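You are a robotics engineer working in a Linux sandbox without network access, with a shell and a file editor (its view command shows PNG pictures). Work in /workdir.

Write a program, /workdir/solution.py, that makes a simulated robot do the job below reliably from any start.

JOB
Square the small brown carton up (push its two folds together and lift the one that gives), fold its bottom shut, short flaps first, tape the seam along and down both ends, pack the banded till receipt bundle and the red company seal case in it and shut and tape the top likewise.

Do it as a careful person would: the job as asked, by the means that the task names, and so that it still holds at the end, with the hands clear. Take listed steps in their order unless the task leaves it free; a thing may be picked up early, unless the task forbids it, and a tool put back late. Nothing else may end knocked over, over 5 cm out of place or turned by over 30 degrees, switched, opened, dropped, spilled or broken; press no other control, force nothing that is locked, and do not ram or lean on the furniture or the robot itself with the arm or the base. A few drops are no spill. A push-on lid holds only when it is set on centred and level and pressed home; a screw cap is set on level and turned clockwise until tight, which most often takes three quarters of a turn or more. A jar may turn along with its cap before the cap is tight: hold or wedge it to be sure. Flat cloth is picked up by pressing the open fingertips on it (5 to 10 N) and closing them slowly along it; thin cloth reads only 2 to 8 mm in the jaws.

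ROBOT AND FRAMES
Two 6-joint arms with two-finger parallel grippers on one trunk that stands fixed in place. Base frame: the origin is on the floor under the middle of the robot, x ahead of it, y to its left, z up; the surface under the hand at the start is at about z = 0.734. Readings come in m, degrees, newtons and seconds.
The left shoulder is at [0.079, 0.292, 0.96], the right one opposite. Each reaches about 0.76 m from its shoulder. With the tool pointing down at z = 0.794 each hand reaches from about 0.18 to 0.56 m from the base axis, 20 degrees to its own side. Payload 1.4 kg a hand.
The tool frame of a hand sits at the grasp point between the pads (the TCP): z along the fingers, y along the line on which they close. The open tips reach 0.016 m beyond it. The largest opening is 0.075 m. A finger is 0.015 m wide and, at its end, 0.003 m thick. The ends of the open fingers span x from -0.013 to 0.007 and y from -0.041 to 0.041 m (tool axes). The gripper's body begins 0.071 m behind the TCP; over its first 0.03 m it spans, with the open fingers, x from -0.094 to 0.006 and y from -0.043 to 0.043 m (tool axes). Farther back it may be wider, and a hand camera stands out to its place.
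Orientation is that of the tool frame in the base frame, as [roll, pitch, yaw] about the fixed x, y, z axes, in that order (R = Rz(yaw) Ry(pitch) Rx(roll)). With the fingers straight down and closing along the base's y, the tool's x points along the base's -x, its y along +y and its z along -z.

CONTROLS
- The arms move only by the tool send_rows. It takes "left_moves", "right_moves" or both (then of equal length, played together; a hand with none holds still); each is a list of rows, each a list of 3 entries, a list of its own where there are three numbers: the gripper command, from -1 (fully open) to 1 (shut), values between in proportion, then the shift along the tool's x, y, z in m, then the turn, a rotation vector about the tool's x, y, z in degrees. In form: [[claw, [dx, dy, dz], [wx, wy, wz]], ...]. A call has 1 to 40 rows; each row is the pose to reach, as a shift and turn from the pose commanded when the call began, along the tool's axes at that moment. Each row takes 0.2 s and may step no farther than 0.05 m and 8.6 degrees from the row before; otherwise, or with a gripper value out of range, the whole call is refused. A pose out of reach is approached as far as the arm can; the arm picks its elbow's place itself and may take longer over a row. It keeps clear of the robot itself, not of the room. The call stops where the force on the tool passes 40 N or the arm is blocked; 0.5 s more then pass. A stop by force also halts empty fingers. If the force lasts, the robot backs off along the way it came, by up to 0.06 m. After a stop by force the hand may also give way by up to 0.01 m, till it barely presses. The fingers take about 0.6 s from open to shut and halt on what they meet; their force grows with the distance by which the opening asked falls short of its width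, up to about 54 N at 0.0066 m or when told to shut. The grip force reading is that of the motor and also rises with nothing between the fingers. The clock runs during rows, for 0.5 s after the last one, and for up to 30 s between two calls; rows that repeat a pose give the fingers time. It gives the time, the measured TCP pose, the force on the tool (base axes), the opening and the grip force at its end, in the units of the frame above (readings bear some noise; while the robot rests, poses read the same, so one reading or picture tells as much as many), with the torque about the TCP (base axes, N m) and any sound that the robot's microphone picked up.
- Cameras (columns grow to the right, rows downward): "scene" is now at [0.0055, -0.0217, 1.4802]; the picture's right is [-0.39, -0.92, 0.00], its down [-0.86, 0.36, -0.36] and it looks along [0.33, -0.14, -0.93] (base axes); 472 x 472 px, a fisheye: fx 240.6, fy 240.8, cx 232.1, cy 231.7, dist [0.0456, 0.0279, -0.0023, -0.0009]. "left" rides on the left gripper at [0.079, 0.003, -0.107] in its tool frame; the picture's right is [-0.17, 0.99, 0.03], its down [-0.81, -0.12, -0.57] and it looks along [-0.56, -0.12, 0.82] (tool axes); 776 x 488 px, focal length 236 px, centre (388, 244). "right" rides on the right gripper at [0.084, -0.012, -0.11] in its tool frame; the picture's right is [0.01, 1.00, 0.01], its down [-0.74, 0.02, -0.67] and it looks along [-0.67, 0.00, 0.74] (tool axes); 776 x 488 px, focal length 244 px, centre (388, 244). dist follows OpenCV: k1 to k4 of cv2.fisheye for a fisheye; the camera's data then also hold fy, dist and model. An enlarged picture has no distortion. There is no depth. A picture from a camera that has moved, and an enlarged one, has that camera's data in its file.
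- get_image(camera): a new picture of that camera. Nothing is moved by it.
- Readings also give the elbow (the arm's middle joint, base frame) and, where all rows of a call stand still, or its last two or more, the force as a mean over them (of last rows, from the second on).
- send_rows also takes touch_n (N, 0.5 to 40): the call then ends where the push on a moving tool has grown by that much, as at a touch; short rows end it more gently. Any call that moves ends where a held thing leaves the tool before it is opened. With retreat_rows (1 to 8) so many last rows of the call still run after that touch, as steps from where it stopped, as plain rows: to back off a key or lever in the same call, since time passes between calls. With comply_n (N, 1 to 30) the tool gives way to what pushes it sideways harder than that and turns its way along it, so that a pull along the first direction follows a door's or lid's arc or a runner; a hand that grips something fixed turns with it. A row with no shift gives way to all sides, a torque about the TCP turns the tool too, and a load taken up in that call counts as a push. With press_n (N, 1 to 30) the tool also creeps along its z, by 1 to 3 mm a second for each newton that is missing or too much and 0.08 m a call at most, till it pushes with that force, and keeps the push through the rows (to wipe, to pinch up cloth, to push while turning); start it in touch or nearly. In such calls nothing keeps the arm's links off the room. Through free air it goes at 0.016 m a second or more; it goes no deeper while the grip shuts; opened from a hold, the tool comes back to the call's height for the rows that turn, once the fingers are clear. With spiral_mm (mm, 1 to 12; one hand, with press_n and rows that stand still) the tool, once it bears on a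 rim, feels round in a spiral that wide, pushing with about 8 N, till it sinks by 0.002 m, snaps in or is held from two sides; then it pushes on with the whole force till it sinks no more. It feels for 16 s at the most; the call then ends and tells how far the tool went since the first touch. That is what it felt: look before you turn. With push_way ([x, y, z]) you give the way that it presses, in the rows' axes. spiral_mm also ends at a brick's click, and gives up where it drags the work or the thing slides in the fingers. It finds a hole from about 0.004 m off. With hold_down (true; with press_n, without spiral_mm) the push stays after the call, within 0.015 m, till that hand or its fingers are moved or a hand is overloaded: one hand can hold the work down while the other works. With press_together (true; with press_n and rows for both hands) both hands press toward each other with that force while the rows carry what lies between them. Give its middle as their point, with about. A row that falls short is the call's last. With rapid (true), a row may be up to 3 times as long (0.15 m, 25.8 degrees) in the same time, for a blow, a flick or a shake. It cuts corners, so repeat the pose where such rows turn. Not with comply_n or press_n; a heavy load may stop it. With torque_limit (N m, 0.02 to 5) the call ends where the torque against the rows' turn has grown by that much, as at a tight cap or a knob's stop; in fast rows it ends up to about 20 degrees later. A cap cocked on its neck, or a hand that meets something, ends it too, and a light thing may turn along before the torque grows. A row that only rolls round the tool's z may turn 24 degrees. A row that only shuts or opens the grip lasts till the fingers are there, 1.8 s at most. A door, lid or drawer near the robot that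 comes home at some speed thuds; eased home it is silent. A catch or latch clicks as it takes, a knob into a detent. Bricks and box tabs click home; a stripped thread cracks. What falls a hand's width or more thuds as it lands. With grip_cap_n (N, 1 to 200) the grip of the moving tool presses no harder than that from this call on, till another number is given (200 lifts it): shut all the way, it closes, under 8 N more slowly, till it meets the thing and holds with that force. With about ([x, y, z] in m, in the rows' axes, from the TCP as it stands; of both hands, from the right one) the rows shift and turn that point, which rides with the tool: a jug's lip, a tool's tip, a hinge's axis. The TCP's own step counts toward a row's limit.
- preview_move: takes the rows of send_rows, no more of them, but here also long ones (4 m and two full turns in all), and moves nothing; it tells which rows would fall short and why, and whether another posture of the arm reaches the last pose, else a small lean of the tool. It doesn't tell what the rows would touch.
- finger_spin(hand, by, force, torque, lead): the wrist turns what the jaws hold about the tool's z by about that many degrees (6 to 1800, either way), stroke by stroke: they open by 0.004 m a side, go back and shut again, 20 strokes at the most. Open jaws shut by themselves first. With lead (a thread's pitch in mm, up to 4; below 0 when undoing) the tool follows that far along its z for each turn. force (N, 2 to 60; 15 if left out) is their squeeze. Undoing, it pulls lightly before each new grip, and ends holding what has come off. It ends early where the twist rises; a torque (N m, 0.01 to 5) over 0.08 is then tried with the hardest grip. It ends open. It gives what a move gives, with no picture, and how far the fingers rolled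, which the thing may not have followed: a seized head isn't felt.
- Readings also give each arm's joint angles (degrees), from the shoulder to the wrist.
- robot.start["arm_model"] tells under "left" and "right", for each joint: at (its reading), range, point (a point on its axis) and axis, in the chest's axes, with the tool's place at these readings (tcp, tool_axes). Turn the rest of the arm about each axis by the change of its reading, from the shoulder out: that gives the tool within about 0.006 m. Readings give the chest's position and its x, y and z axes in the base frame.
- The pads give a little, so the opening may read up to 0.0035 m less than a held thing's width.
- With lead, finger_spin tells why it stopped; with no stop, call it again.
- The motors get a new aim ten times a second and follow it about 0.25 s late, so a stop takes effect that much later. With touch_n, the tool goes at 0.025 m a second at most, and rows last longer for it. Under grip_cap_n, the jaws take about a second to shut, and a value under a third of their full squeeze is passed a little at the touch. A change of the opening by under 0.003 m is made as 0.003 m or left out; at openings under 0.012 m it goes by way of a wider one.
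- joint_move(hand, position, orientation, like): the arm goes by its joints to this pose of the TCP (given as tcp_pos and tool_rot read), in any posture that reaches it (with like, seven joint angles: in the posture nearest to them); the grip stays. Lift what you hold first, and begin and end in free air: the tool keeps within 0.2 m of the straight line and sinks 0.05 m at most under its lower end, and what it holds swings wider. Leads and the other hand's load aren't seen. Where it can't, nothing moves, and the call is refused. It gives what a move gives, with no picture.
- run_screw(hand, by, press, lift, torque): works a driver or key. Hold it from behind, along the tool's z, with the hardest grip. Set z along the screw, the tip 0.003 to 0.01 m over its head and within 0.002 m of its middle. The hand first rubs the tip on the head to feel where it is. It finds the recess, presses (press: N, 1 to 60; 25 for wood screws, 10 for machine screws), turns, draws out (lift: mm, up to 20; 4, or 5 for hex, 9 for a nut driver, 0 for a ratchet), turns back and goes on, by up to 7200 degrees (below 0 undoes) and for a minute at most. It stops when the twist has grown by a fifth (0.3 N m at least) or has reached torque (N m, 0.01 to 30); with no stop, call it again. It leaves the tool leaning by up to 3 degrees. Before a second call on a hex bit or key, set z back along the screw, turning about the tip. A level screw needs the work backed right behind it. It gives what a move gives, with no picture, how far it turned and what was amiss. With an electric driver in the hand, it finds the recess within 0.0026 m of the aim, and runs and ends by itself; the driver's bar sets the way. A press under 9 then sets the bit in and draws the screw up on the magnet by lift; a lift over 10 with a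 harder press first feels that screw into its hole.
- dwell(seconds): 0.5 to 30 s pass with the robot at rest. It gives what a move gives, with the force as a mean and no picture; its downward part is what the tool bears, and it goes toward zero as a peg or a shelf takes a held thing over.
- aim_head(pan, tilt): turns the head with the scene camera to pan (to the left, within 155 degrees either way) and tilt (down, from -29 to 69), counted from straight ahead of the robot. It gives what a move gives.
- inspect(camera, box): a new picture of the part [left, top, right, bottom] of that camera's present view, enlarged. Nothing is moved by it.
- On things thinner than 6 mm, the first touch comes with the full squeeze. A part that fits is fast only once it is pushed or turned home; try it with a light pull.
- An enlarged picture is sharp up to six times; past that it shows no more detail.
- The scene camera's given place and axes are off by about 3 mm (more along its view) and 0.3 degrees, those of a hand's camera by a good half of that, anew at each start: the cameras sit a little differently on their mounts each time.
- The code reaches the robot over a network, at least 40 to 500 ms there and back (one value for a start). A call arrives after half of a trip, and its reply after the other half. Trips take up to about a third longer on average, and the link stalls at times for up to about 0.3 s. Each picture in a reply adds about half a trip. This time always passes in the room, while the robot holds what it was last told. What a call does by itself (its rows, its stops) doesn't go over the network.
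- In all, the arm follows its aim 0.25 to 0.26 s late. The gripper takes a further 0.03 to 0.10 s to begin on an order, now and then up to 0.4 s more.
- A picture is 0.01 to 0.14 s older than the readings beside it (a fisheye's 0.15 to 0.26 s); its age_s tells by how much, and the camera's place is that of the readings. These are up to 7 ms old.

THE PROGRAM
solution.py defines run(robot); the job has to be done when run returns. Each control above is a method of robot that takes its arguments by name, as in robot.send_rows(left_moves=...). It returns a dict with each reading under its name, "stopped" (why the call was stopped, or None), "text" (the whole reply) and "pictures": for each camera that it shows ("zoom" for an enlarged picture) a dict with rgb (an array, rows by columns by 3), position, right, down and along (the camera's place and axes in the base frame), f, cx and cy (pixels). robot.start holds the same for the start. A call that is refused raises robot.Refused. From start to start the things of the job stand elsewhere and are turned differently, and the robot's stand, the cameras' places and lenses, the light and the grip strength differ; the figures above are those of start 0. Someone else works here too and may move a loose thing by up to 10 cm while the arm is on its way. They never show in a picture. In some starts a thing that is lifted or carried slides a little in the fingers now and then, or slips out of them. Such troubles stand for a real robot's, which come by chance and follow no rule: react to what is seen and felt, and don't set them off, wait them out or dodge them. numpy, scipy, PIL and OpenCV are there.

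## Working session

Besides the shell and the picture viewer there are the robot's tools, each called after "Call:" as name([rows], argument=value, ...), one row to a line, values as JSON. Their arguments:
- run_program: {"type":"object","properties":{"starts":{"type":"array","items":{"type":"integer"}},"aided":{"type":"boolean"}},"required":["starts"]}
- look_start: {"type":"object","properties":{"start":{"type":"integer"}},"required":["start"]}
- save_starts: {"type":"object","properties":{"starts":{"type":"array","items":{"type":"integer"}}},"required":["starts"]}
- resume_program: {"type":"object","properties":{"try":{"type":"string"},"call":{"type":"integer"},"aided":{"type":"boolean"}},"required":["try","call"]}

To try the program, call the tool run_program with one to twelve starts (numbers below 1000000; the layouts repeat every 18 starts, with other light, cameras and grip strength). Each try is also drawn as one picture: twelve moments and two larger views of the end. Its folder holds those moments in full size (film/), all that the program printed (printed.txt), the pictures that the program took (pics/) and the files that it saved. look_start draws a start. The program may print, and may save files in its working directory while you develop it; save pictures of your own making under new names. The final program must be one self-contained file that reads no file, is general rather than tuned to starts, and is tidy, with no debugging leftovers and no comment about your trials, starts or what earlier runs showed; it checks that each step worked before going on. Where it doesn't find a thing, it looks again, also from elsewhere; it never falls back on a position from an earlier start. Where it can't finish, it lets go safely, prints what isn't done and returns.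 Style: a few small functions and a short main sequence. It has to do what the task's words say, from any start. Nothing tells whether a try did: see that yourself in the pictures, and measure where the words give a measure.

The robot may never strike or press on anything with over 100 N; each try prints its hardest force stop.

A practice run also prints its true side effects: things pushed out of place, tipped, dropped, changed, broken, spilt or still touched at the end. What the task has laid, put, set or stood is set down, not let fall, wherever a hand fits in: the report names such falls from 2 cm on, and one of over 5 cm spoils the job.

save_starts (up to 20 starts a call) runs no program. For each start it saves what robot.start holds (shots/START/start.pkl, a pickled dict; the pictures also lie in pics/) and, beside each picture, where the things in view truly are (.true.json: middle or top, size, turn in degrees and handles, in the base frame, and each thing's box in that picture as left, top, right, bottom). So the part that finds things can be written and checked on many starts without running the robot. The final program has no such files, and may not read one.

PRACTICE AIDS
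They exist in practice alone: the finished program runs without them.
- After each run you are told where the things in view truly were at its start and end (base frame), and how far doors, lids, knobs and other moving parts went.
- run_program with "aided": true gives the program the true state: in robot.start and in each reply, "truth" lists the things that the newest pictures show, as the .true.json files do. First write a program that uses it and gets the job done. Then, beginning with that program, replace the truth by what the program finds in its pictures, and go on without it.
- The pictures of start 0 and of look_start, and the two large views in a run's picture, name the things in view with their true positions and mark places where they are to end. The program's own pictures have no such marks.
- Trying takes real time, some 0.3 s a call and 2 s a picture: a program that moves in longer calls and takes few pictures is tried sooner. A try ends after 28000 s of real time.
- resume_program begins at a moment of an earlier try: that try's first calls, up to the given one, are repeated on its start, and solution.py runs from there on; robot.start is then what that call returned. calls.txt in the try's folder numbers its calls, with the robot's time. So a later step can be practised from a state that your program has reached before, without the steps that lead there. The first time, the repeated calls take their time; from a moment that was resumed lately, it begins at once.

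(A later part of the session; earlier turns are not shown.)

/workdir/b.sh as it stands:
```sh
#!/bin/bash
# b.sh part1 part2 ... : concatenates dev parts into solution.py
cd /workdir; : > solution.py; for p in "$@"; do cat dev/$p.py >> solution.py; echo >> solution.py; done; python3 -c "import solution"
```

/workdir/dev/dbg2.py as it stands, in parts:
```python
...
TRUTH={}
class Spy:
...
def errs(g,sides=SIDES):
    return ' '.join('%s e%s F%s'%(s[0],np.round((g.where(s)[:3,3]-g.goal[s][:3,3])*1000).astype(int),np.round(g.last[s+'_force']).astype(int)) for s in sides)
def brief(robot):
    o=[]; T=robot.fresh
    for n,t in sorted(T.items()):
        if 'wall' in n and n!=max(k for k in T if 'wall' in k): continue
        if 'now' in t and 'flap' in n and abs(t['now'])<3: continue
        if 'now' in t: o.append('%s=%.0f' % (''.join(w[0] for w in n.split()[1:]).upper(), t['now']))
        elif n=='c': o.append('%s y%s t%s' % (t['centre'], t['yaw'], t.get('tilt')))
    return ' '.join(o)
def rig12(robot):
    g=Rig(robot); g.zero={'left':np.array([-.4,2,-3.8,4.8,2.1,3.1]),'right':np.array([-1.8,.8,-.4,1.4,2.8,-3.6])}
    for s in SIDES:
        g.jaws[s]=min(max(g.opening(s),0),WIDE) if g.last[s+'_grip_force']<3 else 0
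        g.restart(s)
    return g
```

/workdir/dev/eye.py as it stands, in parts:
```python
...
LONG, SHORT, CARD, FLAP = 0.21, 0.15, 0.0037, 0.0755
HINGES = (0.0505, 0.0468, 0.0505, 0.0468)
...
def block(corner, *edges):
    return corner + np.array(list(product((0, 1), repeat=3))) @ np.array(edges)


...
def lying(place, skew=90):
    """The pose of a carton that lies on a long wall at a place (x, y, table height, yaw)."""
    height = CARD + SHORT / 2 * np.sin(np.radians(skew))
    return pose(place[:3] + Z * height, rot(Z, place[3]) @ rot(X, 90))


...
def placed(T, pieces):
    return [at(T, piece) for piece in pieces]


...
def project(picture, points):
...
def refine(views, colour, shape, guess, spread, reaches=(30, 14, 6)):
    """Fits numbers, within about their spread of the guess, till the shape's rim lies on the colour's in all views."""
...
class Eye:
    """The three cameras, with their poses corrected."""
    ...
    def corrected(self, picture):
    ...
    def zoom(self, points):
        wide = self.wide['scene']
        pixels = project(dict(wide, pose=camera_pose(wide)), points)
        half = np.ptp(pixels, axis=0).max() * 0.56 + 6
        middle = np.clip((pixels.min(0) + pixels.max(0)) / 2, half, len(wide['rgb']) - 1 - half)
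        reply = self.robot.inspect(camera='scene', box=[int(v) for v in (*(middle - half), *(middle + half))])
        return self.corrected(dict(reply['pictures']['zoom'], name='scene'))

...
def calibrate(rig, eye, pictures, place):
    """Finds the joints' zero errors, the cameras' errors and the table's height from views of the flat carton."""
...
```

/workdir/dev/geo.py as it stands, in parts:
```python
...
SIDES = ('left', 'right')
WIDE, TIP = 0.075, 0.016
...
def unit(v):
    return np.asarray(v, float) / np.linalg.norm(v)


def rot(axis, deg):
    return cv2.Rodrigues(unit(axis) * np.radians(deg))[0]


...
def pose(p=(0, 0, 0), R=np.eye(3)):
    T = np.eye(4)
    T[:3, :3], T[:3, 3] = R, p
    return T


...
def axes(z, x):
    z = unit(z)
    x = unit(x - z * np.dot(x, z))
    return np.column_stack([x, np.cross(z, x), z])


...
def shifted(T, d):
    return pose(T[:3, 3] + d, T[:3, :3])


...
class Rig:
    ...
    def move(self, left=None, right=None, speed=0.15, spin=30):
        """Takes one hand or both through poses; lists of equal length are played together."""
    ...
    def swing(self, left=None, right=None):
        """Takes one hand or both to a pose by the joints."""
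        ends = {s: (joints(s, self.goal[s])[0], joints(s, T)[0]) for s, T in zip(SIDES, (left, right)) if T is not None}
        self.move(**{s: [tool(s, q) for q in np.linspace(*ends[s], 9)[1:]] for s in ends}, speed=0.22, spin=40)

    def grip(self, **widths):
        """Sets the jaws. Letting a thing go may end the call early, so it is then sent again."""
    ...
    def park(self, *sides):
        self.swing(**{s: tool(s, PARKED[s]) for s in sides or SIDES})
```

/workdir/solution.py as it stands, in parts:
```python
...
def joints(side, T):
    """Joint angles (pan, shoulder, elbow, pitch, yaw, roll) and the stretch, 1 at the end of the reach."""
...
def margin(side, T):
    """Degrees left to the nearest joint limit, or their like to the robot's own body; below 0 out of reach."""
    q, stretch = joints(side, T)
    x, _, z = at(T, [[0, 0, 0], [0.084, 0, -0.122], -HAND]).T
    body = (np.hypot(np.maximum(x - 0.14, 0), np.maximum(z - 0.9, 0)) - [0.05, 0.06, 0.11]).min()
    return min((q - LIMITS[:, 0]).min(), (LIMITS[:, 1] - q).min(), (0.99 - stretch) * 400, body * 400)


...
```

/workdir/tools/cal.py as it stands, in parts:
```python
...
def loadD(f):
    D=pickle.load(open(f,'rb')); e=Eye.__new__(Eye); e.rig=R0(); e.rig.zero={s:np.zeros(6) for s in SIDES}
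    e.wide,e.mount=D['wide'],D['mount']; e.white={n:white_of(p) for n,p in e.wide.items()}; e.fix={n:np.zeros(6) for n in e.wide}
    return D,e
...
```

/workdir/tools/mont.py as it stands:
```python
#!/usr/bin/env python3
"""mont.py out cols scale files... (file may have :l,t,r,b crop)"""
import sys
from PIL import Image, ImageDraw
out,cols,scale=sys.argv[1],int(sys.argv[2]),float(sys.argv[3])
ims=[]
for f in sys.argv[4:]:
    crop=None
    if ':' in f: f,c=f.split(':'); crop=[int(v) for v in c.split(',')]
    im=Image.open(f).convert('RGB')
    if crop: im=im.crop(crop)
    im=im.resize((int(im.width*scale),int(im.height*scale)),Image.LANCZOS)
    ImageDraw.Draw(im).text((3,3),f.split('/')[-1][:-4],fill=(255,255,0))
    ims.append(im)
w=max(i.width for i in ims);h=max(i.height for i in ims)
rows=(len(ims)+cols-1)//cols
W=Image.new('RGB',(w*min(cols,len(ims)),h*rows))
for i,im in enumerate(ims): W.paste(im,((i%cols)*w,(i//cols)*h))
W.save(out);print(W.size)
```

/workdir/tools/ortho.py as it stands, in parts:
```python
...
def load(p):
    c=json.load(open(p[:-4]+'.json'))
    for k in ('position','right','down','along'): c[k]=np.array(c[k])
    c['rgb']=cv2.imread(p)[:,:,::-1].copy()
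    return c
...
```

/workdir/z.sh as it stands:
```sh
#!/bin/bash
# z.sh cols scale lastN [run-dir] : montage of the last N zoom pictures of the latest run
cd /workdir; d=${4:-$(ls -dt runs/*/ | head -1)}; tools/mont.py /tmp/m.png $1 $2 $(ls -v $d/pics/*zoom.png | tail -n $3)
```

```bash
cd /workdir && cat > dev/e20.py <<'E'
def hand(point, w, pitch=0, lean=0):
    R = rot(w, lean) @ rot(np.cross(w, Z), pitch) @ axes(-Z, -w)
    return pose(point - R[:, 2] * TIP, R)
def pinch(B,sg,a,s=-.085,beta=45,r=.055,lean=None,op=0):
    lean=a if lean is None else lean
    return B@hand([s,sg*.077,.0505]+rot(X,sg*a)@Z*r-rot(X,sg*lean)@Y*sg*op/2,X,beta,sg*lean)
def down(B,h=0,pitch=-42):
    return B@hand(np.array([-.055,.02,.043+h]),rot(Z,-22)@X,pitch)
def run(robot):
    robot=Spy(robot); g=rig12(robot); eye=Eye(g); c=np.array([.383,-.049,.863]); pts=c+np.array([[.2,.2,0],[-.2,-.2,0]])
    def look(tag=''):
        eye.zoom(pts); print(tag,errs(g),brief(robot)); t=TRUTH['c']; R=rot(Z,t['yaw']); return pose(t['centre']+R[:,1]*.075,R)
    g.move(*[shifted(g.goal[s],Z*.07) for s in SIDES]); g.jaws.update(left=.04,right=0); g.park(); B=look()
    g.swing(right=down(B,.11,-25)); g.move(right=[down(B,.05),down(B)],speed=.06); look('down')
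    g.swing(left=shifted(pinch(B,1,0),Z*.05)); g.move(left=pinch(B,1,0),speed=.06); g.grip(left=0)
    g.move(left=[pinch(B,1,a) for a in (12,24,36)],spin=20); look('36')
    R=lambda a,**k: pinch(B,-1,a,**{'s':.06,'beta':0,**k})
    g.move(right=[down(B,.02),shifted(down(B,.04),B[:3,0]*.04-B[:3,1]*.015),shifted(down(B,.11,-30),B[:3,0]*.1-B[:3,1]*.03)],speed=.08)
    g.jaws['right']=.04; g.move(pinch(B,1,48),R(0,r=.11));  look('away')
    g.move(right=R(0),speed=.06); g.grip(right=0); g.move(right=[R(a) for a in (14,28,42)],spin=20); look('42')
    g.jaws['right']=.03; g.move(right=[R(42,op=.03),R(42,op=.03,lean=-10)]); look('open')
    g.move(right=[R(a,op=.03,lean=-10,r=r) for a,r in ((55,.055),(70,.05),(85,.045),(90,.04))],speed=.05); look('90')
    g.load['right']=(-Z*8,(0,0,TIP)); g.move(right=g.goal['right'])
    g.jaws['left']=WIDE; g.move(left=[pinch(B,1,40,op=.03,lean=30),pinch(B,1,40,op=WIDE,lean=0,beta=30,s=-.07)]); look('open')
    g.move(left=[pinch(B,1,a,op=WIDE,lean=0,beta=30,s=-.07,r=r) for a,r in ((55,.055),(70,.05),(85,.04))],speed=.05)
    g.load['left']=(-Z*12,(0,0,TIP)); g.move(left=g.goal['left']); look('press')
    g.load['right']=None; g.move(right=shifted(g.goal['right'],Z*.1)); g.park('right'); look('end')
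E
./b.sh geo eye dbg2 e20
```

```text
(no output)
```

Call:
resume_program(try="025_start12", call=123, aided=true)

```text
start 12: the program crashed; ended at 425 s after 29 calls; force stops 1, the hardest at 64 N; side effects: returns back bottom is still touched; returns front bottom is still touched; picture: runs/050_start12/film.png
truly, at the start (base frame, m): small brown carton middle [0.396, 0.0, 0.738], turned -90.0 degrees; banded till receipt bundle middle [0.459, 0.316, 0.761], turned 58.0 degrees; small brown carton inside top [0.352, 0.0, 0.815], turned -90.0 degrees; red company seal case middle [0.366, 0.337, 0.755], turned 81.0 degrees; red tape gun middle [0.381, -0.451, 0.765], turned 17.0 degrees; small brown carton right wall middle [0.397, -0.18, 0.741], turned to 2.0 degrees (shut 90.0, open 0.0); small brown carton right bottom flap middle [0.312, -0.18, 0.741], turned to -0.0 degrees (shut 90.0, open 0.0); small brown carton right top flap middle [0.482, -0.18, 0.741], turned to -0.0 degrees (shut 90.0, open 0.0); small brown carton back wall middle [0.397, -0.15, 0.747], turned to 178.0 degrees (shut 90.0, open 0.0); small brown carton back bottom flap middle [0.308, -0.15, 0.747], turned to 0.0 degrees (shut 90.0, open 0.0); small brown carton back top flap middle [0.486, -0.149, 0.747], turned to 0.0 degrees (shut 90.0, open 0.0); outgoing goods tray middle [0.437, 0.282, 0.742], turned 104.0 degrees
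truly, at the end (base frame, m): small brown carton middle [0.438, -0.039, 0.873], turned -8.0 degrees; banded till receipt bundle middle [0.462, 0.329, 0.761], turned 56.0 degrees; small brown carton inside top [0.454, 0.035, 0.919], turned -8.0 degrees; red company seal case middle [0.37, 0.353, 0.755], turned 80.0 degrees; small brown carton left bottom flap middle [0.384, 0.047, 0.93], turned to 88.8 degrees (shut 90.0, open 0.0); small brown carton right bottom flap middle [0.519, 0.024, 0.916], turned to 85.5 degrees (shut 90.0, open 0.0); small brown carton front bottom flap middle [0.449, -0.041, 0.961], turned to 1.5 degrees (shut 90.0, open 0.0); small brown carton left wall middle [0.341, 0.052, 0.887], turned to 92.4 degrees (shut 90.0, open 0.0); small brown carton back bottom flap middle [0.458, 0.081, 0.949], turned to 53.4 degrees (shut 90.0, open 0.0); small brown carton right wall middle [0.551, 0.023, 0.862], turned to 92.4 degrees (shut 90.0, open 0.0); small brown carton back wall middle [0.454, 0.114, 0.877], turned to 87.6 degrees (shut 90.0, open 0.0); small brown carton left top flap middle [0.331, 0.055, 0.803], turned to -1.2 degrees (shut 90.0, open 0.0); small brown carton right top flap middle [0.541, 0.026, 0.778], turned to 1.0 degrees (shut 90.0, open 0.0); small brown carton front top flap middle [0.427, -0.044, 0.785], turned to -11.8 degrees (shut 90.0, open 0.0); small brown carton back top flap middle [0.444, 0.116, 0.788], turned to 0.8 degrees (shut 90.0, open 0.0); carton leaflet middle [0.698, -0.124, 0.869], turned -82.0 degrees
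truly, parts that move: small brown carton right wall turns from 90 (shut) to 0 (open) degrees: 2 at the start, 2 to 92.5 on the way, 92.4 at the end; small brown carton right bottom flap turns from 90 (shut) to 0 (open) degrees: -0 at the start, -0 to 104.3 on the way, 85.5 at the end; small brown carton right top flap turns from 90 (shut) to 0 (open) degrees: -0 at the start, -0 to 1.5 on the way, 1 at the end; small brown carton back wall turns from 90 (shut) to 0 (open) degrees: 178 at the start, 87.5 to 178 on the way, 87.6 at the end; small brown carton back bottom flap turns from 90 (shut) to 0 (open) degrees: 0 at the start, -11.7 to 53.5 on the way, 53.4 at the end; small brown carton back top flap turns from 90 (shut) to 0 (open) degrees: 0 at the start, 0 to 2.6 on the way, 0.8 at the end; small brown carton left bottom flap turns from 90 (shut) to 0 (open) degrees: 74.2 at the start, 74.2 to 95.5 on the way, 88.8 at the end; small brown carton front bottom flap turns from 90 (shut) to 0 (open) degrees: 0.1 at the start, -2.1 to 1.5 on the way, 1.5 at the end
 l e[ 2 -1  2] F[4 3 2] r e[0 1 3] F[ 2 -4  4] [0.329, -0.103, 0.863] y-45.0 t90
down l e[ 2 -1  2] F[4 3 4] r e[-2  2  8] F[-2  1  6] [0.329, -0.102, 0.863] y-45.0 t90 BBF=-12 LBF=94 RBF=100 RW=88
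36 l e[1 2 4] F[0 3 6] r e[-1  2  6] F[-1  0  4] [0.329, -0.102, 0.863] y-44.0 t90 BBF=34 LBF=96 RBF=104 RW=88
away l e[ 2 -3  5] F[1 1 6] r e[19  7  1] F[10  2  5] [0.326, -0.104, 0.864] y-46.0 t90 BBF=47 LBF=84 RBF=90 RW=87
42 l e[22 41 16] F[12  6  0] r e[121  69   3] F[-11 -12  22] [0.449, -0.027, 0.866] y-7.0 t87 BBF=53 FTF=-23 LBF=89 RBF=85 RW=92
Traceback (most recent call last):
  File "solution.py", line 533, in run
    g.jaws['right']=.03; g.move(right=[R(42,op=.03),R(42,op=.03,lean=-10)]); look('open')
                         ~~~~~~^^^^^^^^^^^^^^^^^^^^^^^^^^^^^^^^^^^^^^^^^^^^
  File "solution.py", line 204, in move
    self.send(aims[first:first + 40])
    ~~~~~~~~~^^^^^^^^^^^^^^^^^^^^^^^^
  File "solution.py", line 190, in send
    raise Trouble(trouble)
<run_path>.Trouble: stopped in row 2 (right hand): the force on the tool passed its limit at 64 N (the readings are from after the stop); the commanded pose is now the measured one
```

```bash
cd /workdir && ./z.sh 5 0.75 10
```

```text
(1770, 354)
```

View /tmp/m.png

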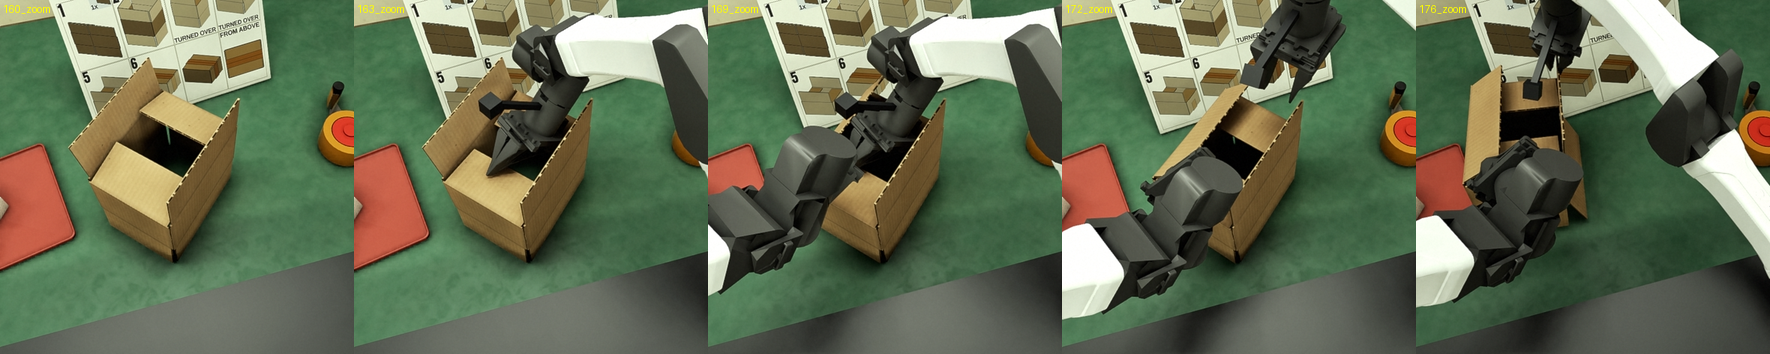

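```bash
cd /workdir && head -c 1500 runs/032_start12/printed.txt; python3 - <<'E'
from solution import *
B=pose([.383,-.049,.863],rot(Z,-45))
for a,r in ((0,.11),(0,.055),(14,.055),(42,.055)): print(joints('right',pinch(B,-1,a,.06,0,r)))
for b in (0,-15,-25):
  for a,r in ((0,.11),(0,.055),(45,.055),(90,.045)): print(b,a,joints('right',pinch(B,-1,a,-.01,b,r,-25,.03))[0].round())
E
```

```text
   T: c [0.332, -0.098, 0.863] y-42.0 t90 BBF=-12 FBF=0 LBF=99 RBF=99 RW=87
l e[ 0  0 -3] F[ 8 -5  2] 0.0024
0 -2.2 -0.27 | 5 2.3 -0.25 | 10 7.5 -0.24 | 15 11.6 -0.26 | 20 16.6 -0.35 | 25 22.0 -0.37 | 30 27.3 -0.36 | 38 35.1 -0.39 | 46 43.9 -0.34 | 30 29.6 0.00 | 15 15.1 0.10 | 0 10.0 0.15 | 10 10.3 0.01 | 20 17.9 -0.12 | 30 28.4 -0.20 | 46 44.3 -0.25 | 20 20.1 0.08 | 
   T: c [0.329, -0.099, 0.863] y-43.0 t90 BBF=20 FBF=0 LBF=91 RBF=90 RW=87
l e[-2 -2 -4] F[  6 -10   3] 0.0024
20 20.1 0.42 | 46 20.1 0.44 | 20 20.1 -0.12 | 
   T: c [0.332, -0.092, 0.863] y-43.0 t90 BBF=20 FBF=19 LBF=91 RBF=90 RW=87
l e[ 0  1 -4] F[11 -2  2] r e[-1 -1 -5] F[1 0 3]
   T: c [0.332, -0.092, 0.863] y-43.0 t90 BBF=20 FBF=19 LBF=91 RBF=90 RW=87
l e[15  6 12] F[12  2  5] r e[-4 -1  2] F[-8 -8  1]
   T: c [0.33, -0.094, 0.863] y-43.0 t90 BBF=43 FBF=47 LBF=91 RBF=90 RW=87
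l e[  5 -16  30] F[ 1  1 10] r e[17 19 29] F[ 0 -1  9]
   T: c [0.33, -0.094, 0.863] y-43.0 t90 BBF=90 FBF=90 LBF=91 RBF=90 RW=87
l e[2 1 0] F[-12   2  -5] r e[0 1 5] F[-1  2 -5]
   T: c [0.332, -0.093, 0.863] y-43.0 t90 BBF=46 FBF=46 LBF=91 RBF=90 RW=87
l e[ 16 -21  42] F[-2  2 22]
   T: c [0.332, -0.093, 0.863] y-43.0 t90 BBF=90 FBF=90 LBF=91 RBF=90 RW=87
(array([19.707 , 23.0465, 63.0461, 93.9073,  0.    , 64.707 ]), np.float64(0.9089720379874763))
(array([19.707 , 20.4011, 79.4819, 80.117 ,  0.    , 64.707 ]), np.float64(0.8400800787232616))
(array([ 23.0803,  38.8764,  53.4459, 100.7015,  -5.1815,  68.6721]), np.float64(0.9406581364162239))
(array([ 27.3168,  71.008 ,  13.76  , 135.857 , -11.7271,  76.6708]), np.float64(1.1057464030000497))
0 0 [27. -4. 99. 61.  7. 74.]
0 0 [ 27.  -5. 112.  49.   7.  74.]
0 45 [ 29.   3. 108.  45.   7.  76.]
0 90 [ 30.   6. 113.  36.   6.  76.]
-15 0 [19.  2. 95. 66. 24. 65.]
-15 0 [ 19.   2. 108.  53.  24.  65.]
-15 45 [ 22.  10. 103.  49.  23.  68.]
-15 90 [ 23.  13. 108.  41.  23.  68.]
-25 0 [16.  9. 92. 71. 34. 58.]
-25 0 [ 16.   9. 104.  58.  34.  58.]
-25 45 [19. 17. 98. 54. 33. 61.]
-25 90 [ 19.  20. 103.  46.  33.  62.]
```

```bash
cd /workdir && python3 - <<'E'
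s=open('dev/e20.py').read()
a=s.index("    R=lambda a"); b=s.index("    g.load['right']=(-Z*8")
s=s[:a]+'''    R=lambda a,**k: pinch(B,-1,a,**{'s':.0,'beta':-15,'lean':-25,'op':.03,'r':.06,**k}); v=B[:3,1]; tp=(0,0,TIP)
    g.move(right=[down(B,.02),shifted(down(B,.04),B[:3,0]*.04-B[:3,1]*.015),shifted(down(B,.11,-30),B[:3,0]*.1-B[:3,1]*.03)],speed=.08)
    g.jaws['right']=.03; g.move(right=R(-8,r=.1)); g.move(right=[R(-10),R(0)],speed=.06); look('away')
    for a,F in ((0,5),(15,6),(30,5),(45,4),(60,3),(75,3),(90,3)):
        f=rot(B[:3,0],-a)@v*F; g.load.update(left=(-v*(f@v)-Z*3,tp),right=(f,tp)); g.move(g.goal['left'],R(a,r=np.interp(a,[45,90],[.06,.045])),speed=.05); look(a)
    g.load['left']=None
'''+s[b:]
s=s.replace("pinch(B,1,40,op","pinch(B,1,25,op")
open('dev/e20.py','w').write(s)
E
./b.sh geo eye dbg2 e20
```

```text
(no output)
```

Call:
resume_program(try="025_start12", call=123, aided=true)

```text
start 12: the program crashed; ended at 429 s after 40 calls; force stops 1, the hardest at 40 N; side effects: returns back bottom is still touched; returns front bottom is still touched; picture: runs/051_start12/film.png
truly, at the start (base frame, m): small brown carton middle [0.396, 0.0, 0.738], turned -90.0 degrees; banded till receipt bundle middle [0.459, 0.316, 0.761], turned 58.0 degrees; small brown carton inside top [0.352, 0.0, 0.815], turned -90.0 degrees; red company seal case middle [0.366, 0.337, 0.755], turned 81.0 degrees; red tape gun middle [0.381, -0.451, 0.765], turned 17.0 degrees; small brown carton right wall middle [0.397, -0.18, 0.741], turned to 2.0 degrees (shut 90.0, open 0.0); small brown carton right bottom flap middle [0.312, -0.18, 0.741], turned to -0.0 degrees (shut 90.0, open 0.0); small brown carton right top flap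 middle [0.482, -0.18, 0.741], turned to -0.0 degrees (shut 90.0, open 0.0); small brown carton back wall middle [0.397, -0.15, 0.747], turned to 178.0 degrees (shut 90.0, open 0.0); small brown carton back bottom flap middle [0.308, -0.15, 0.747], turned to 0.0 degrees (shut 90.0, open 0.0); small brown carton back top flap middle [0.486, -0.149, 0.747], turned to 0.0 degrees (shut 90.0, open 0.0); outgoing goods tray middle [0.437, 0.282, 0.742], turned 104.0 degrees
truly, at the end (base frame, m): small brown carton middle [0.355, -0.083, 0.862], turned -38.0 degrees; banded till receipt bundle middle [0.462, 0.329, 0.761], turned 56.0 degrees; small brown carton inside top [0.402, -0.023, 0.907], turned -38.0 degrees; red company seal case middle [0.37, 0.353, 0.755], turned 80.0 degrees; small brown carton front bottom flap middle [0.355, -0.083, 0.951], turned to 0.3 degrees (shut 90.0, open 0.0); small brown carton left bottom flap middle [0.349, 0.018, 0.914], turned to 83.6 degrees (shut 90.0, open 0.0); small brown carton back bottom flap middle [0.439, 0.015, 0.943], turned to 39.1 degrees (shut 90.0, open 0.0); small brown carton left wall middle [0.321, 0.042, 0.863], turned to 88.0 degrees (shut 90.0, open 0.0); small brown carton right bottom flap middle [0.459, -0.066, 0.91], turned to 88.1 degrees (shut 90.0, open 0.0); small brown carton back wall middle [0.454, 0.035, 0.863], turned to 92.0 degrees (shut 90.0, open 0.0); small brown carton right wall middle [0.488, -0.09, 0.862], turned to 88.0 degrees (shut 90.0, open 0.0); small brown carton front top flap middle [0.35, -0.088, 0.774], turned to -11.6 degrees (shut 90.0, open 0.0); small brown carton left top flap middle [0.32, 0.044, 0.778], turned to -1.4 degrees (shut 90.0, open 0.0); small brown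 carton right top flap middle [0.488, -0.09, 0.777], turned to 0.4 degrees (shut 90.0, open 0.0); small brown carton back top flap middle [0.454, 0.035, 0.774], turned to 1.2 degrees (shut 90.0, open 0.0); outgoing goods tray middle [0.439, 0.296, 0.742], turned 101.0 degrees
truly, parts that move: small brown carton right wall turns from 90 (shut) to 0 (open) degrees: 2 at the start, 2 to 88.7 on the way, 88 at the end; small brown carton right bottom flap turns from 90 (shut) to 0 (open) degrees: -0 at the start, -0 to 104 on the way, 88.1 at the end; small brown carton right top flap turns from 90 (shut) to 0 (open) degrees: -0 at the start, -0 to 0.4 on the way, 0.4 at the end; small brown carton back wall turns from 90 (shut) to 0 (open) degrees: 178 at the start, 91.3 to 178 on the way, 92 at the end; small brown carton back bottom flap turns from 90 (shut) to 0 (open) degrees: 0 at the start, -11.7 to 39.1 on the way, 39.1 at the end; small brown carton back top flap turns from 90 (shut) to 0 (open) degrees: 0 at the start, 0 to 4.1 on the way, 1.2 at the end; small brown carton left bottom flap turns from 90 (shut) to 0 (open) degrees: 74.2 at the start, 74.2 to 95.2 on the way, 83.6 at the end; small brown carton front bottom flap turns from 90 (shut) to 0 (open) degrees: 0.1 at the start, 0.1 to 8.3 on the way, 0.3 at the end
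 l e[ 2 -1  2] F[4 3 2] r e[0 1 3] F[ 2 -4  4] [0.329, -0.103, 0.863] y-45.0 t90
down l e[ 2 -1  2] F[4 3 4] r e[-2  2  8] F[-2  1  6] [0.329, -0.102, 0.863] y-45.0 t90 BBF=-12 LBF=94 RBF=100 RW=88
36 l e[1 3 4] F[0 2 7] r e[-1  2  7] F[-1  0  4] [0.329, -0.102, 0.863] y-44.0 t90 BBF=34 LBF=95 RBF=104 RW=88
away l e[2 0 4] F[0 1 4] r e[ 0 -1 -3] F[-6 -3 -4] [0.328, -0.103, 0.863] y-45.0 t90 BBF=35 LBF=82 RBF=90 RW=87
0 l e[ 0 -3  2] F[4 3 8] r e[ 4  1 -2] F[-7 -5 -2] [0.33, -0.103, 0.864] y-44.0 t90 BBF=36 LBF=82 RBF=88 RW=88
15 l e[1 0 2] F[3 4 8] r e[ 3 -5 -2] F[-12 -10  -1] [0.336, -0.1, 0.863] y-42.0 t90 BBF=36 FBF=4 LBF=82 RBF=88 RW=88
30 l e[2 3 2] F[3 5 6] r e[ -4 -10  -6] F[-12 -10   2] [0.34, -0.098, 0.863] y-41.0 t90 BBF=37 BTF=3 FBF=7 LBF=83 RBF=88 RW=88
45 l e[3 5 1] F[2 3 5] r e[-12 -14  -9] F[-10 -11   3] [0.343, -0.096, 0.863] y-40.0 t90 BBF=37 BTF=4 FBF=8 FTF=-3 LBF=83 RBF=88 RW=88
60 l e[4 6 1] F[1 2 5] r e[-17 -17  -5] F[-2 -8 12] [0.344, -0.094, 0.863] y-40.0 t90 BBF=38 BTF=4 FBF=8 FTF=-4 LBF=83 RBF=88 RW=88
75 l e[6 9 1] F[2 5 4] r e[-15 -14   7] F[-3 -7 16] [0.347, -0.091, 0.862] y-40.0 t90 BBF=38 BTF=4 FBF=8 FTF=-7 LBF=83 RBF=88 RW=88
90 l e[ 7 14  0] F[4 3 3] r e[-9 -9 16] F[-2 -4 21] [0.352, -0.085, 0.861] y-39.0 t89 BBF=38 BTF=3 FBF=6 FTF=-16 LBF=84 RBF=88 RW=88
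Traceback (most recent call last):
  File "solution.py", line 535, in run
    g.load['right']=(-Z*8,(0,0,TIP)); g.move(right=g.goal['right'])
                                      ~~~~~~^^^^^^^^^^^^^^^^^^^^^^^
  File "solution.py", line 204, in move
    self.send(aims[first:first + 40])
    ~~~~~~~~~^^^^^^^^^^^^^^^^^^^^^^^^
  File "solution.py", line 190, in send
    raise Trouble(trouble)
<run_path>.Trouble: stopped in row 2 (right hand): the force on the tool passed its limit at 40 N (the readings are from after the stop); the commanded pose is now the measured one
```

```bash
cd /workdir && ./z.sh 6 0.6 12
```

```text
(1698, 566)
```

View /tmp/m.png

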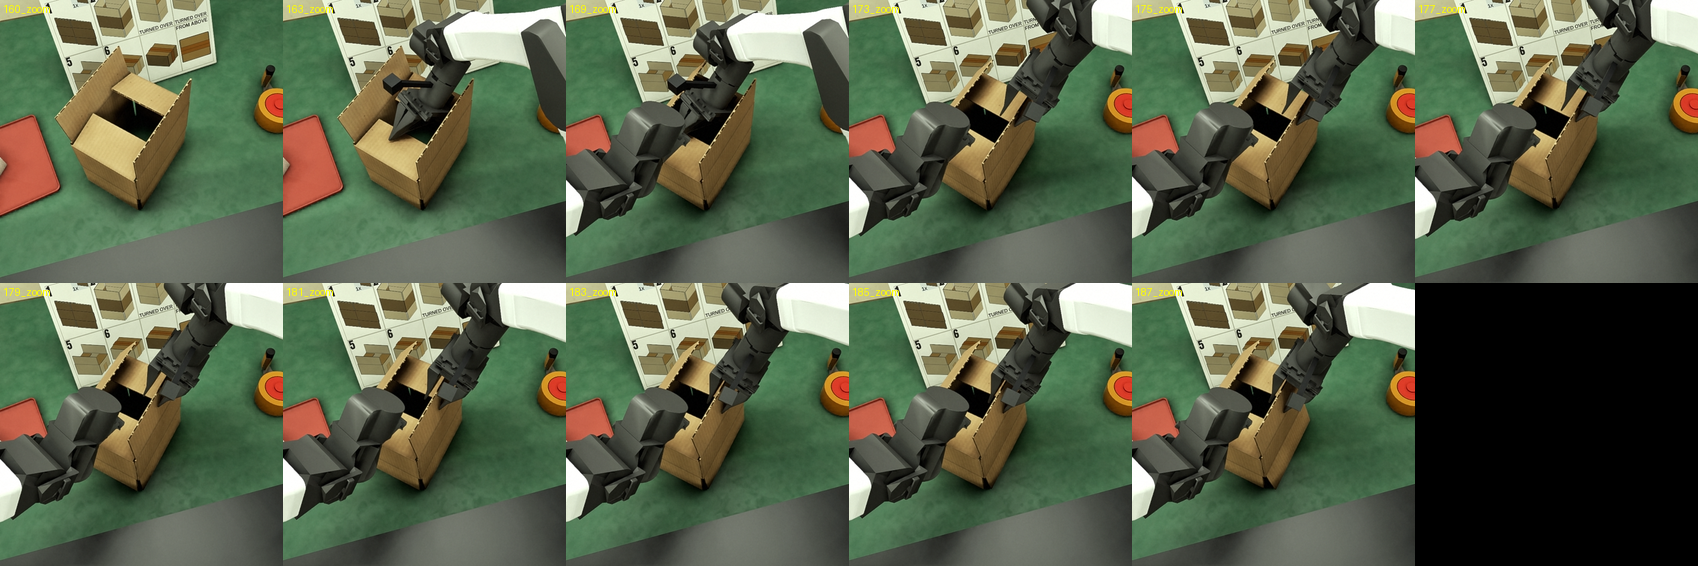

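```bash
cd /workdir && python3 - <<'E'
s=open('dev/e20.py').read()
s=s.replace("[-.055,.02,.043+h]","[-.055,.055,.043+h]")
a=s.index("    g.swing(left=shifted(pinch")
s=s[:a]+'''    g.swing(left=shifted(pinch(B,-1,0),Z*.05)); g.move(left=pinch(B,-1,0),speed=.06); g.grip(left=0)
    g.move(left=[pinch(B,-1,a) for a in (12,24,33)],spin=20); look('33')
    R=lambda a,**k: pinch(B,-1,a,**{'s':.05,'beta':0,'lean':-20,'op':.03,'r':.06,**k}); v=B[:3,1]; tp=(0,0,TIP)
    g.move(right=[down(B,.01),shifted(down(B,.04),B[:3,0]*.03),shifted(down(B,.09,-25),B[:3,0]*.08-B[:3,1]*.03)],speed=.08)
    g.jaws['right']=.03; g.move([pinch(B,-1,45),pinch(B,-1,55)],[shifted(R(55),Z*.05),R(50)]); look('away')
    g.grip(left=.03); g.move(left=[pinch(B,-1,50,r=.1,s=-.11),pinch(B,-1,30,r=.14)]); look('let go')
    g.move(right=[R(a,r=r) for a,r in ((65,.06),(80,.055),(90,.05))],speed=.05); g.load['right']=(-Z*10,tp); g.move(right=g.goal['right']); B=look('90')
    g.jaws['left']=.04; g.move(left=[shifted(pinch(B,1,-10),Z*.05),pinch(B,1,-10)],speed=.08); g.grip(left=0)
    g.move(left=[pinch(B,1,a) for a in (12,28,44)],spin=20); look('44')
    g.jaws['left']=WIDE; g.move(left=[pinch(B,1,35,op=.03,lean=30),pinch(B,1,35,op=WIDE,lean=0,beta=30,s=-.07)]); look('open')
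    g.move(left=[pinch(B,1,a,op=WIDE,lean=0,beta=30,s=-.07,r=r) for a,r in ((55,.055),(70,.05),(85,.04))],speed=.05)
    g.load['left']=(-Z*12,(0,0,TIP)); g.move(left=g.goal['left']); look('press')
    g.load['right']=None; g.move(right=shifted(g.goal['right'],Z*.1)); g.park('right'); look('end')
'''
open('dev/e20.py','w').write(s)
E
./b.sh geo eye dbg2 e20; python3 - <<'E'
from solution import *
B=pose([.383,-.049,.863],rot(Z,-45))
print([round(margin('right',T)) for T in (down(B,.11,-25),down(B,.05),down(B),shifted(down(B,.04),B[:3,0]*.03),shifted(down(B,.09,-25),B[:3,0]*.08-B[:3,1]*.03))])
E
```

```text
[0, 23, 24, 20, -1]
```

Call:
resume_program(try="025_start12", call=123, aided=true)

```text
start 12: the program crashed; ended at 432 s after 33 calls; force stops 0; side effects: returns is still touched; returns back bottom is still touched; returns front bottom is still touched; picture: runs/052_start12/film.png
truly, at the start (base frame, m): small brown carton middle [0.396, 0.0, 0.738], turned -90.0 degrees; banded till receipt bundle middle [0.459, 0.316, 0.761], turned 58.0 degrees; small brown carton inside top [0.352, 0.0, 0.815], turned -90.0 degrees; red company seal case middle [0.366, 0.337, 0.755], turned 81.0 degrees; red tape gun middle [0.381, -0.451, 0.765], turned 17.0 degrees; small brown carton right wall middle [0.397, -0.18, 0.741], turned to 2.0 degrees (shut 90.0, open 0.0); small brown carton right bottom flap middle [0.312, -0.18, 0.741], turned to -0.0 degrees (shut 90.0, open 0.0); small brown carton right top flap middle [0.482, -0.18, 0.741], turned to -0.0 degrees (shut 90.0, open 0.0); small brown carton back wall middle [0.397, -0.15, 0.747], turned to 178.0 degrees (shut 90.0, open 0.0); small brown carton back bottom flap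 middle [0.308, -0.15, 0.747], turned to 0.0 degrees (shut 90.0, open 0.0); small brown carton back top flap middle [0.486, -0.149, 0.747], turned to 0.0 degrees (shut 90.0, open 0.0); outgoing goods tray middle [0.437, 0.282, 0.742], turned 104.0 degrees
truly, at the end (base frame, m): small brown carton middle [0.356, -0.063, 0.863], turned -49.0 degrees; banded till receipt bundle middle [0.462, 0.329, 0.761], turned 56.0 degrees; small brown carton inside top [0.412, -0.014, 0.91], turned -49.0 degrees; red company seal case middle [0.37, 0.353, 0.755], turned 80.0 degrees; small brown carton front bottom flap middle [0.357, -0.062, 0.951], turned to 8.0 degrees (shut 90.0, open 0.0); small brown carton right bottom flap middle [0.458, -0.066, 0.919], turned to 80.0 degrees (shut 90.0, open 0.0); small brown carton left bottom flap middle [0.366, 0.038, 0.921], turned to 77.4 degrees (shut 90.0, open 0.0); small brown carton back bottom flap middle [0.462, 0.029, 0.956], turned to 14.6 degrees (shut 90.0, open 0.0); small brown carton right wall middle [0.485, -0.093, 0.866], turned to 89.6 degrees (shut 90.0, open 0.0); small brown carton left wall middle [0.344, 0.068, 0.866], turned to 89.6 degrees (shut 90.0, open 0.0); small brown carton back wall middle [0.472, 0.037, 0.869], turned to 90.4 degrees (shut 90.0, open 0.0); small brown carton front top flap middle [0.355, -0.064, 0.774], turned to -7.7 degrees (shut 90.0, open 0.0); small brown carton right top flap middle [0.487, -0.091, 0.781], turned to 0.4 degrees (shut 90.0, open 0.0); small brown carton left top flap middle [0.346, 0.071, 0.781], turned to -1.3 degrees (shut 90.0, open 0.0); small brown carton back top flap middle [0.474, 0.039, 0.78], turned to 1.4 degrees (shut 90.0, open 0.0); outgoing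 goods tray middle [0.439, 0.296, 0.742], turned 101.0 degrees
truly, parts that move: small brown carton right wall turns from 90 (shut) to 0 (open) degrees: 2 at the start, 2 to 89.6 on the way, 89.6 at the end; small brown carton right bottom flap turns from 90 (shut) to 0 (open) degrees: -0 at the start, -0 to 101.4 on the way, 80 at the end; small brown carton right top flap turns from 90 (shut) to 0 (open) degrees: -0 at the start, -0 to 0.4 on the way, 0.4 at the end; small brown carton back wall turns from 90 (shut) to 0 (open) degrees: 178 at the start, 90.4 to 178 on the way, 90.4 at the end; small brown carton back bottom flap turns from 90 (shut) to 0 (open) degrees: 0 at the start, -11.7 to 14.6 on the way, 14.6 at the end; small brown carton back top flap turns from 90 (shut) to 0 (open) degrees: 0 at the start, 0 to 5.8 on the way, 1.4 at the end; small brown carton left bottom flap turns from 90 (shut) to 0 (open) degrees: 74.2 at the start, 74.2 to 92 on the way, 77.4 at the end; small brown carton front bottom flap turns from 90 (shut) to 0 (open) degrees: 0.1 at the start, 0.1 to 51.5 on the way, 8 at the end
 l e[ 2 -1  2] F[4 3 2] r e[0 1 3] F[ 2 -4  4] [0.329, -0.103, 0.863] y-45.0 t90
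down l e[ 2 -1  2] F[3 3 3] r e[-1  2  9] F[0 0 6] [0.328, -0.101, 0.863] y-45.0 t90 BBF=-12 LBF=92 RBF=99 RW=88
33 l e[1 0 3] F[-1 -2  5] r e[ 3  5 11] F[0 1 5] [0.332, -0.096, 0.869] y-45.0 t92 BBF=-12 FBF=30 LBF=91 RBF=101 RW=88
away l e[ 2 -2  5] F[ 0 -1  6] r e[ 1 -1  3] F[7 4 4] [0.332, -0.097, 0.873] y-46.0 t93 BBF=-12 BTF=4 FBF=52 LBF=89 RBF=85 RW=87
let go l e[0 0 5] F[-5  5 -4] r e[ 2 -1  5] F[7 3 4] [0.344, -0.068, 0.863] y-50.0 t90 BBF=-12 FBF=25 LBF=88 RBF=78 RW=88
90 l e[0 0 3] F[-5  4 -4] r e[10  5 28] F[ 0 -1 21] [0.361, -0.057, 0.862] y-49.0 t90 BBF=-12 BTF=6 FBF=23 FTF=-10 LBF=88 RBF=77 RW=87
Traceback (most recent call last):
  File "solution.py", line 535, in run
    g.move(left=[pinch(B,1,a) for a in (12,28,44)],spin=20); look('44')
    ~~~~~~^^^^^^^^^^^^^^^^^^^^^^^^^^^^^^^^^^^^^^^^^^^^^^^^^
  File "solution.py", line 204, in move
    self.send(aims[first:first + 40])
    ~~~~~~~~~^^^^^^^^^^^^^^^^^^^^^^^^
  File "solution.py", line 190, in send
    raise Trouble(trouble)
<run_path>.Trouble: stopped in row 10 (right hand): the held thing left the tool; the commanded pose is now the measured one
```

```bash
cd /workdir && ./z.sh 6 0.6 12
```

```text
(1698, 283)
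```

View /tmp/m.png

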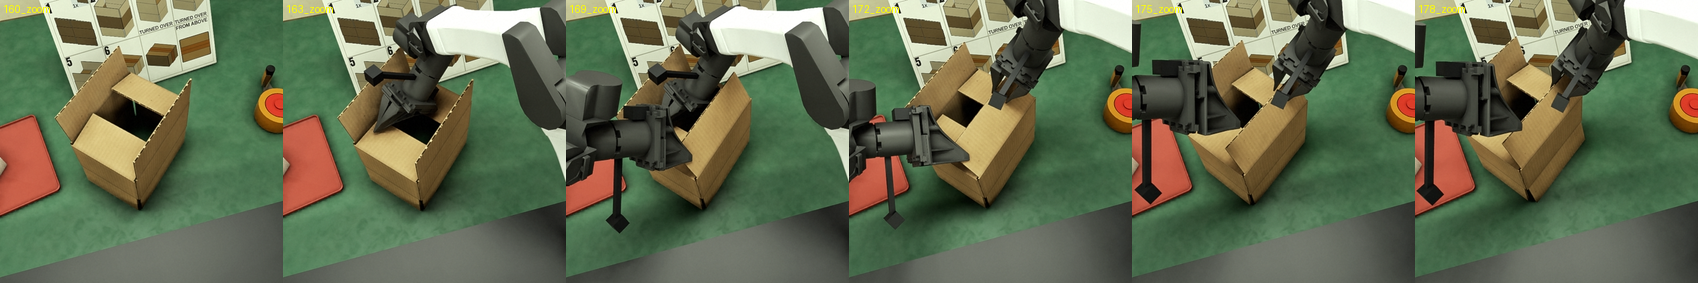

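```bash
cd /workdir && cat runs/028_start12/printed.txt | cut -c1-150; cat runs/025_start12/printed.txt | grep T: | cut -c1-120 | tail -9
```

```text
135 l e[ 18 -18  10] F[-4  4  0] r e[-9  8  4] F[9 5 3]
   T: c [0.329, -0.103, 0.863] y-45.0 t90 BBF=-12 BTF=1 FBF=0 FTF=1 LBF=136 LTF=-1 RBF=131 RTF=0 RW=89
   T: c [0.329, -0.101, 0.863] y-44.0 t90 BBF=-12 BTF=1 FBF=0 FTF=1 LBF=77 LTF=-1 RBF=74 RTF=0 RW=87
135 l e[ 17 -18   9] F[-3  4  0] r e[-10   9   4] F[9 5 4]
   T: c [0.329, -0.101, 0.863] y-44.0 t90 BBF=-12 BTF=1 FBF=0 FTF=1 LBF=136 LTF=-1 RBF=132 RTF=0 RW=87
   T: c [0.329, -0.099, 0.863] y-44.0 t90 BBF=-12 BTF=1 FBF=0 FTF=1 LBF=78 LTF=-1 RBF=75 RTF=0 RW=87
150 l e[ 18 -21   8] F[-3  3 -1] r e[-15  12   2] F[10  7  3]
   T: c [0.329, -0.099, 0.863] y-44.0 t90 BBF=-12 BTF=1 FBF=0 FTF=1 LBF=142 LTF=-1 RBF=140 RTF=0 RW=87
   T: c [0.329, -0.098, 0.863] y-43.0 t90 BBF=-12 BTF=1 FBF=0 FTF=1 LBF=81 LTF=-1 RBF=79 RTF=0 RW=87
165 l e[ 19 -20   6] F[-4  4  0] r e[-17  13  -2] F[8 6 2]
   T: c [0.33, -0.098, 0.863] y-43.0 t90 BBF=-12 BTF=1 FBF=0 FTF=1 LBF=151 LTF=-1 RBF=152 RTF=0 RW=87
   T: c [0.33, -0.098, 0.863] y-43.0 t90 BBF=-12 BTF=1 FBF=0 FTF=1 LBF=86 LTF=-1 RBF=85 RTF=0 RW=87
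180 l e[ 18 -21   4] F[ 8 -9  0] r e[-21  14  -3] F[-9  1 -3]
   T: c [0.33, -0.098, 0.863] y-42.0 t90 BBF=-12 BTF=1 FBF=0 FTF=1 LBF=163 LTF=-1 RBF=158 RTF=0 RW=88
   T: c [0.332, -0.098, 0.863] y-42.0 t90 BBF=-12 BTF=1 FBF=0 FTF=1 LBF=99 LTF=-1 RBF=99 RTF=0 RW=87
   T: c [0.332, -0.098, 0.863] y-42.0 t90 BBF=-12 BTF=1 FBF=0 FTF=1 LBF=99 LTF=-1 RBF=99 RTF=0 RW=87
   T: c [0.337, -0.107, 0.863] y-44.0 t90 BBF=-7 BTF=1 FBF=0 FTF=1 LBF=-1 LTF=-1 RBF=0 RTF=0 RW=89
   T: c [0.326, -0.101, 0.863] y-45.0 t90 BBF=-7 BTF=2 FBF=0 FTF=1 LBF=65 LTF=-1 RBF=54 RTF=0 RW=89
   T: c [0.327, -0.102, 0.863] y-45.0 t90 BBF=-12 BTF=1 FBF=0 FTF=1 LBF=139 LTF=-1 RBF=138 RTF=0 RW=89
   T: c [0.329, -0.103, 0.863] y-45.0 t90 BBF=-12 BTF=1 FBF=0 FTF=1 LBF=74 LTF=-1 RBF=73 RTF=0 RW=89
   T: c [0.323, -0.109, 0.863] y-45.0 t90 BBF=-18 BTF=-5 FBF=0 FTF=1 LBF=74 LTF=-1 RBF=73 RTF=0 RW=88
   T: c [0.364, -0.068, 0.863] y-46.0 t90 BBF=-5 BTF=1 FBF=-1 FTF=-2 LBF=74 LTF=-1 RBF=73 RTF=0 RW=88
   T: c [0.373, -0.059, 0.862] y-46.0 t90 BBF=-7 BTF=2 FBF=-17 FTF=-10 LBF=83 LTF=-1 RBF=92 RTF=0 RW=88
   T: c [0.408, -0.06, 0.876] y-40.0 t91 BBF=-8 BTF=2 FBF=-4 FTF=1 LBF=73 LTF=-1 RBF=72 RTF=0 RW=93
```

```bash
cd /workdir
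./b.sh geo eye dbg2; time python3 tools/cal4.py runs/048_start10/D.pkl runs/048_start12/D.pkl
```

```text
3139 0.47398664139016494 {'b1': 0.19, 'b23': -0.06, 'b456': 0.05, 'd23': -0.04, 'c2': 0.03, 'c3': 0.39, 'cw': 1.09, 'comx': 0.78, 'comz': -7.75, 'su': 2.73, 'sv': 1.56, 'bias': 0.29}
[[ 1.26  1.49 -1.73  2.22 -1.21  1.96  0.88  0.17 -1.43  0.03  0.2   0.09  0.02 -0.08  0.09  0.19]
 [-0.78 -0.04  0.34 -0.49  0.73 -1.98 -0.51 -1.42 -0.65 -0.06 -0.02 -0.    0.11  0.04 -0.34  0.13]
 [ 0.95  0.96 -1.18  2.26  0.6   4.16 -1.61 -0.74  0.44  0.01  0.3   0.21 -0.2   0.25  0.08 -0.04]
 [-1.99  0.12 -0.45  1.99  2.57 -3.62  0.46 -1.66  3.87  0.08  0.01 -0.   -0.34 -0.11 -0.01 -0.26]]
real	0m54.067s
user	1m3.533s
sys	0m0.671s
```

```bash
cd /workdir && cat > tools/shape.py <<'E'
import sys; sys.path+=['tools']
from cal import *
def shape(k):
    across = rot(Z, 2) @ X * SHORT
    corners = [X * LONG * a / 2 + across * b / 2 for a, b in ((-1, -1), (1, -1), (1, 1), (-1, 1), (-1, -1))]
    pieces = []
    for i,(a, b, hinge) in enumerate(zip(corners, corners[1:], HINGES)):
        along = unit(b - a); out = np.cross(along, Z); e=k[0+i%2]; ins=k[2+i%2]
        pieces.append(block(a - Z * hinge-along*e, b - a+2*e*along, out * CARD, 2 * Z * hinge))
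        for end in (1,-1):
            pieces.append(block(a + end * Z * hinge + along * ins, b - a - along * 2*ins, out * CARD, Z * end * k[4+i%2]))
    return pieces
for f in sys.argv[1:]:
    D,e=loadD(f); place,sh=calibrate(e.rig,e,D['pics'],D['place0']); c=D['truth']['c']
    true=np.r_[np.array(c['centre'])+rot(Z,c['yaw'])@X*.075-Z*.002,c['yaw']]
    e.fix['scene']=np.zeros(6); p=e.corrected(D['pics'][0])
    sh=lambda x: placed(lying(x[:4],2),shape(x[4:]))
    x,s=refine(lambda x:[p],brown,sh,np.r_[true,0,0,.003,.003,.0755,.0755],np.array([.02,.02,1e-5,4]+[.02]*6),(14,6,4))
    print((x[:4]-true).round(4),(x[4:]*1000).round(1),s)
    im=cv2.resize(p['rgb'],None,fx=3,fy=3,interpolation=cv2.INTER_CUBIC)
    for q in sh(x): cv2.polylines(im,[cv2.convexHull(np.round(project(p,q)*3+1).astype(np.int32))],True,(255,0,255),1)
    cv2.imwrite('/tmp/m.png',im[200:-200,:,::-1])
E
python3 tools/shape.py runs/047_start*/D.pkl runs/048_start*/D.pkl
```

```text
[ 0.0012  0.0042  0.     -0.3526] [ 2.   2.7  2.3  1.3 76.6 77.3] 0.9382716049382716
[ 0.0033 -0.0018  0.     -0.1985] [ 2.4  2.5  1.4  1.3 77.3 78.6] 1.0
[-0.0019 -0.0006 -0.     -0.0357] [ 0.3  1.4  3.6  2.5 75.4 75.7] 1.0
[-0.0023  0.0015 -0.      0.4684] [ 1.2  1.7  2.4  2.4 76.5 76.3] 0.7601476014760148
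[-0.0049  0.0002 -0.      0.4052] [ 2.1  1.6  1.9  2.2 76.6 77.8] 1.0
[ 0.0036 -0.0017  0.     -0.2032] [ 2.4  2.5  1.5  1.4 77.3 78.5] 1.0
```

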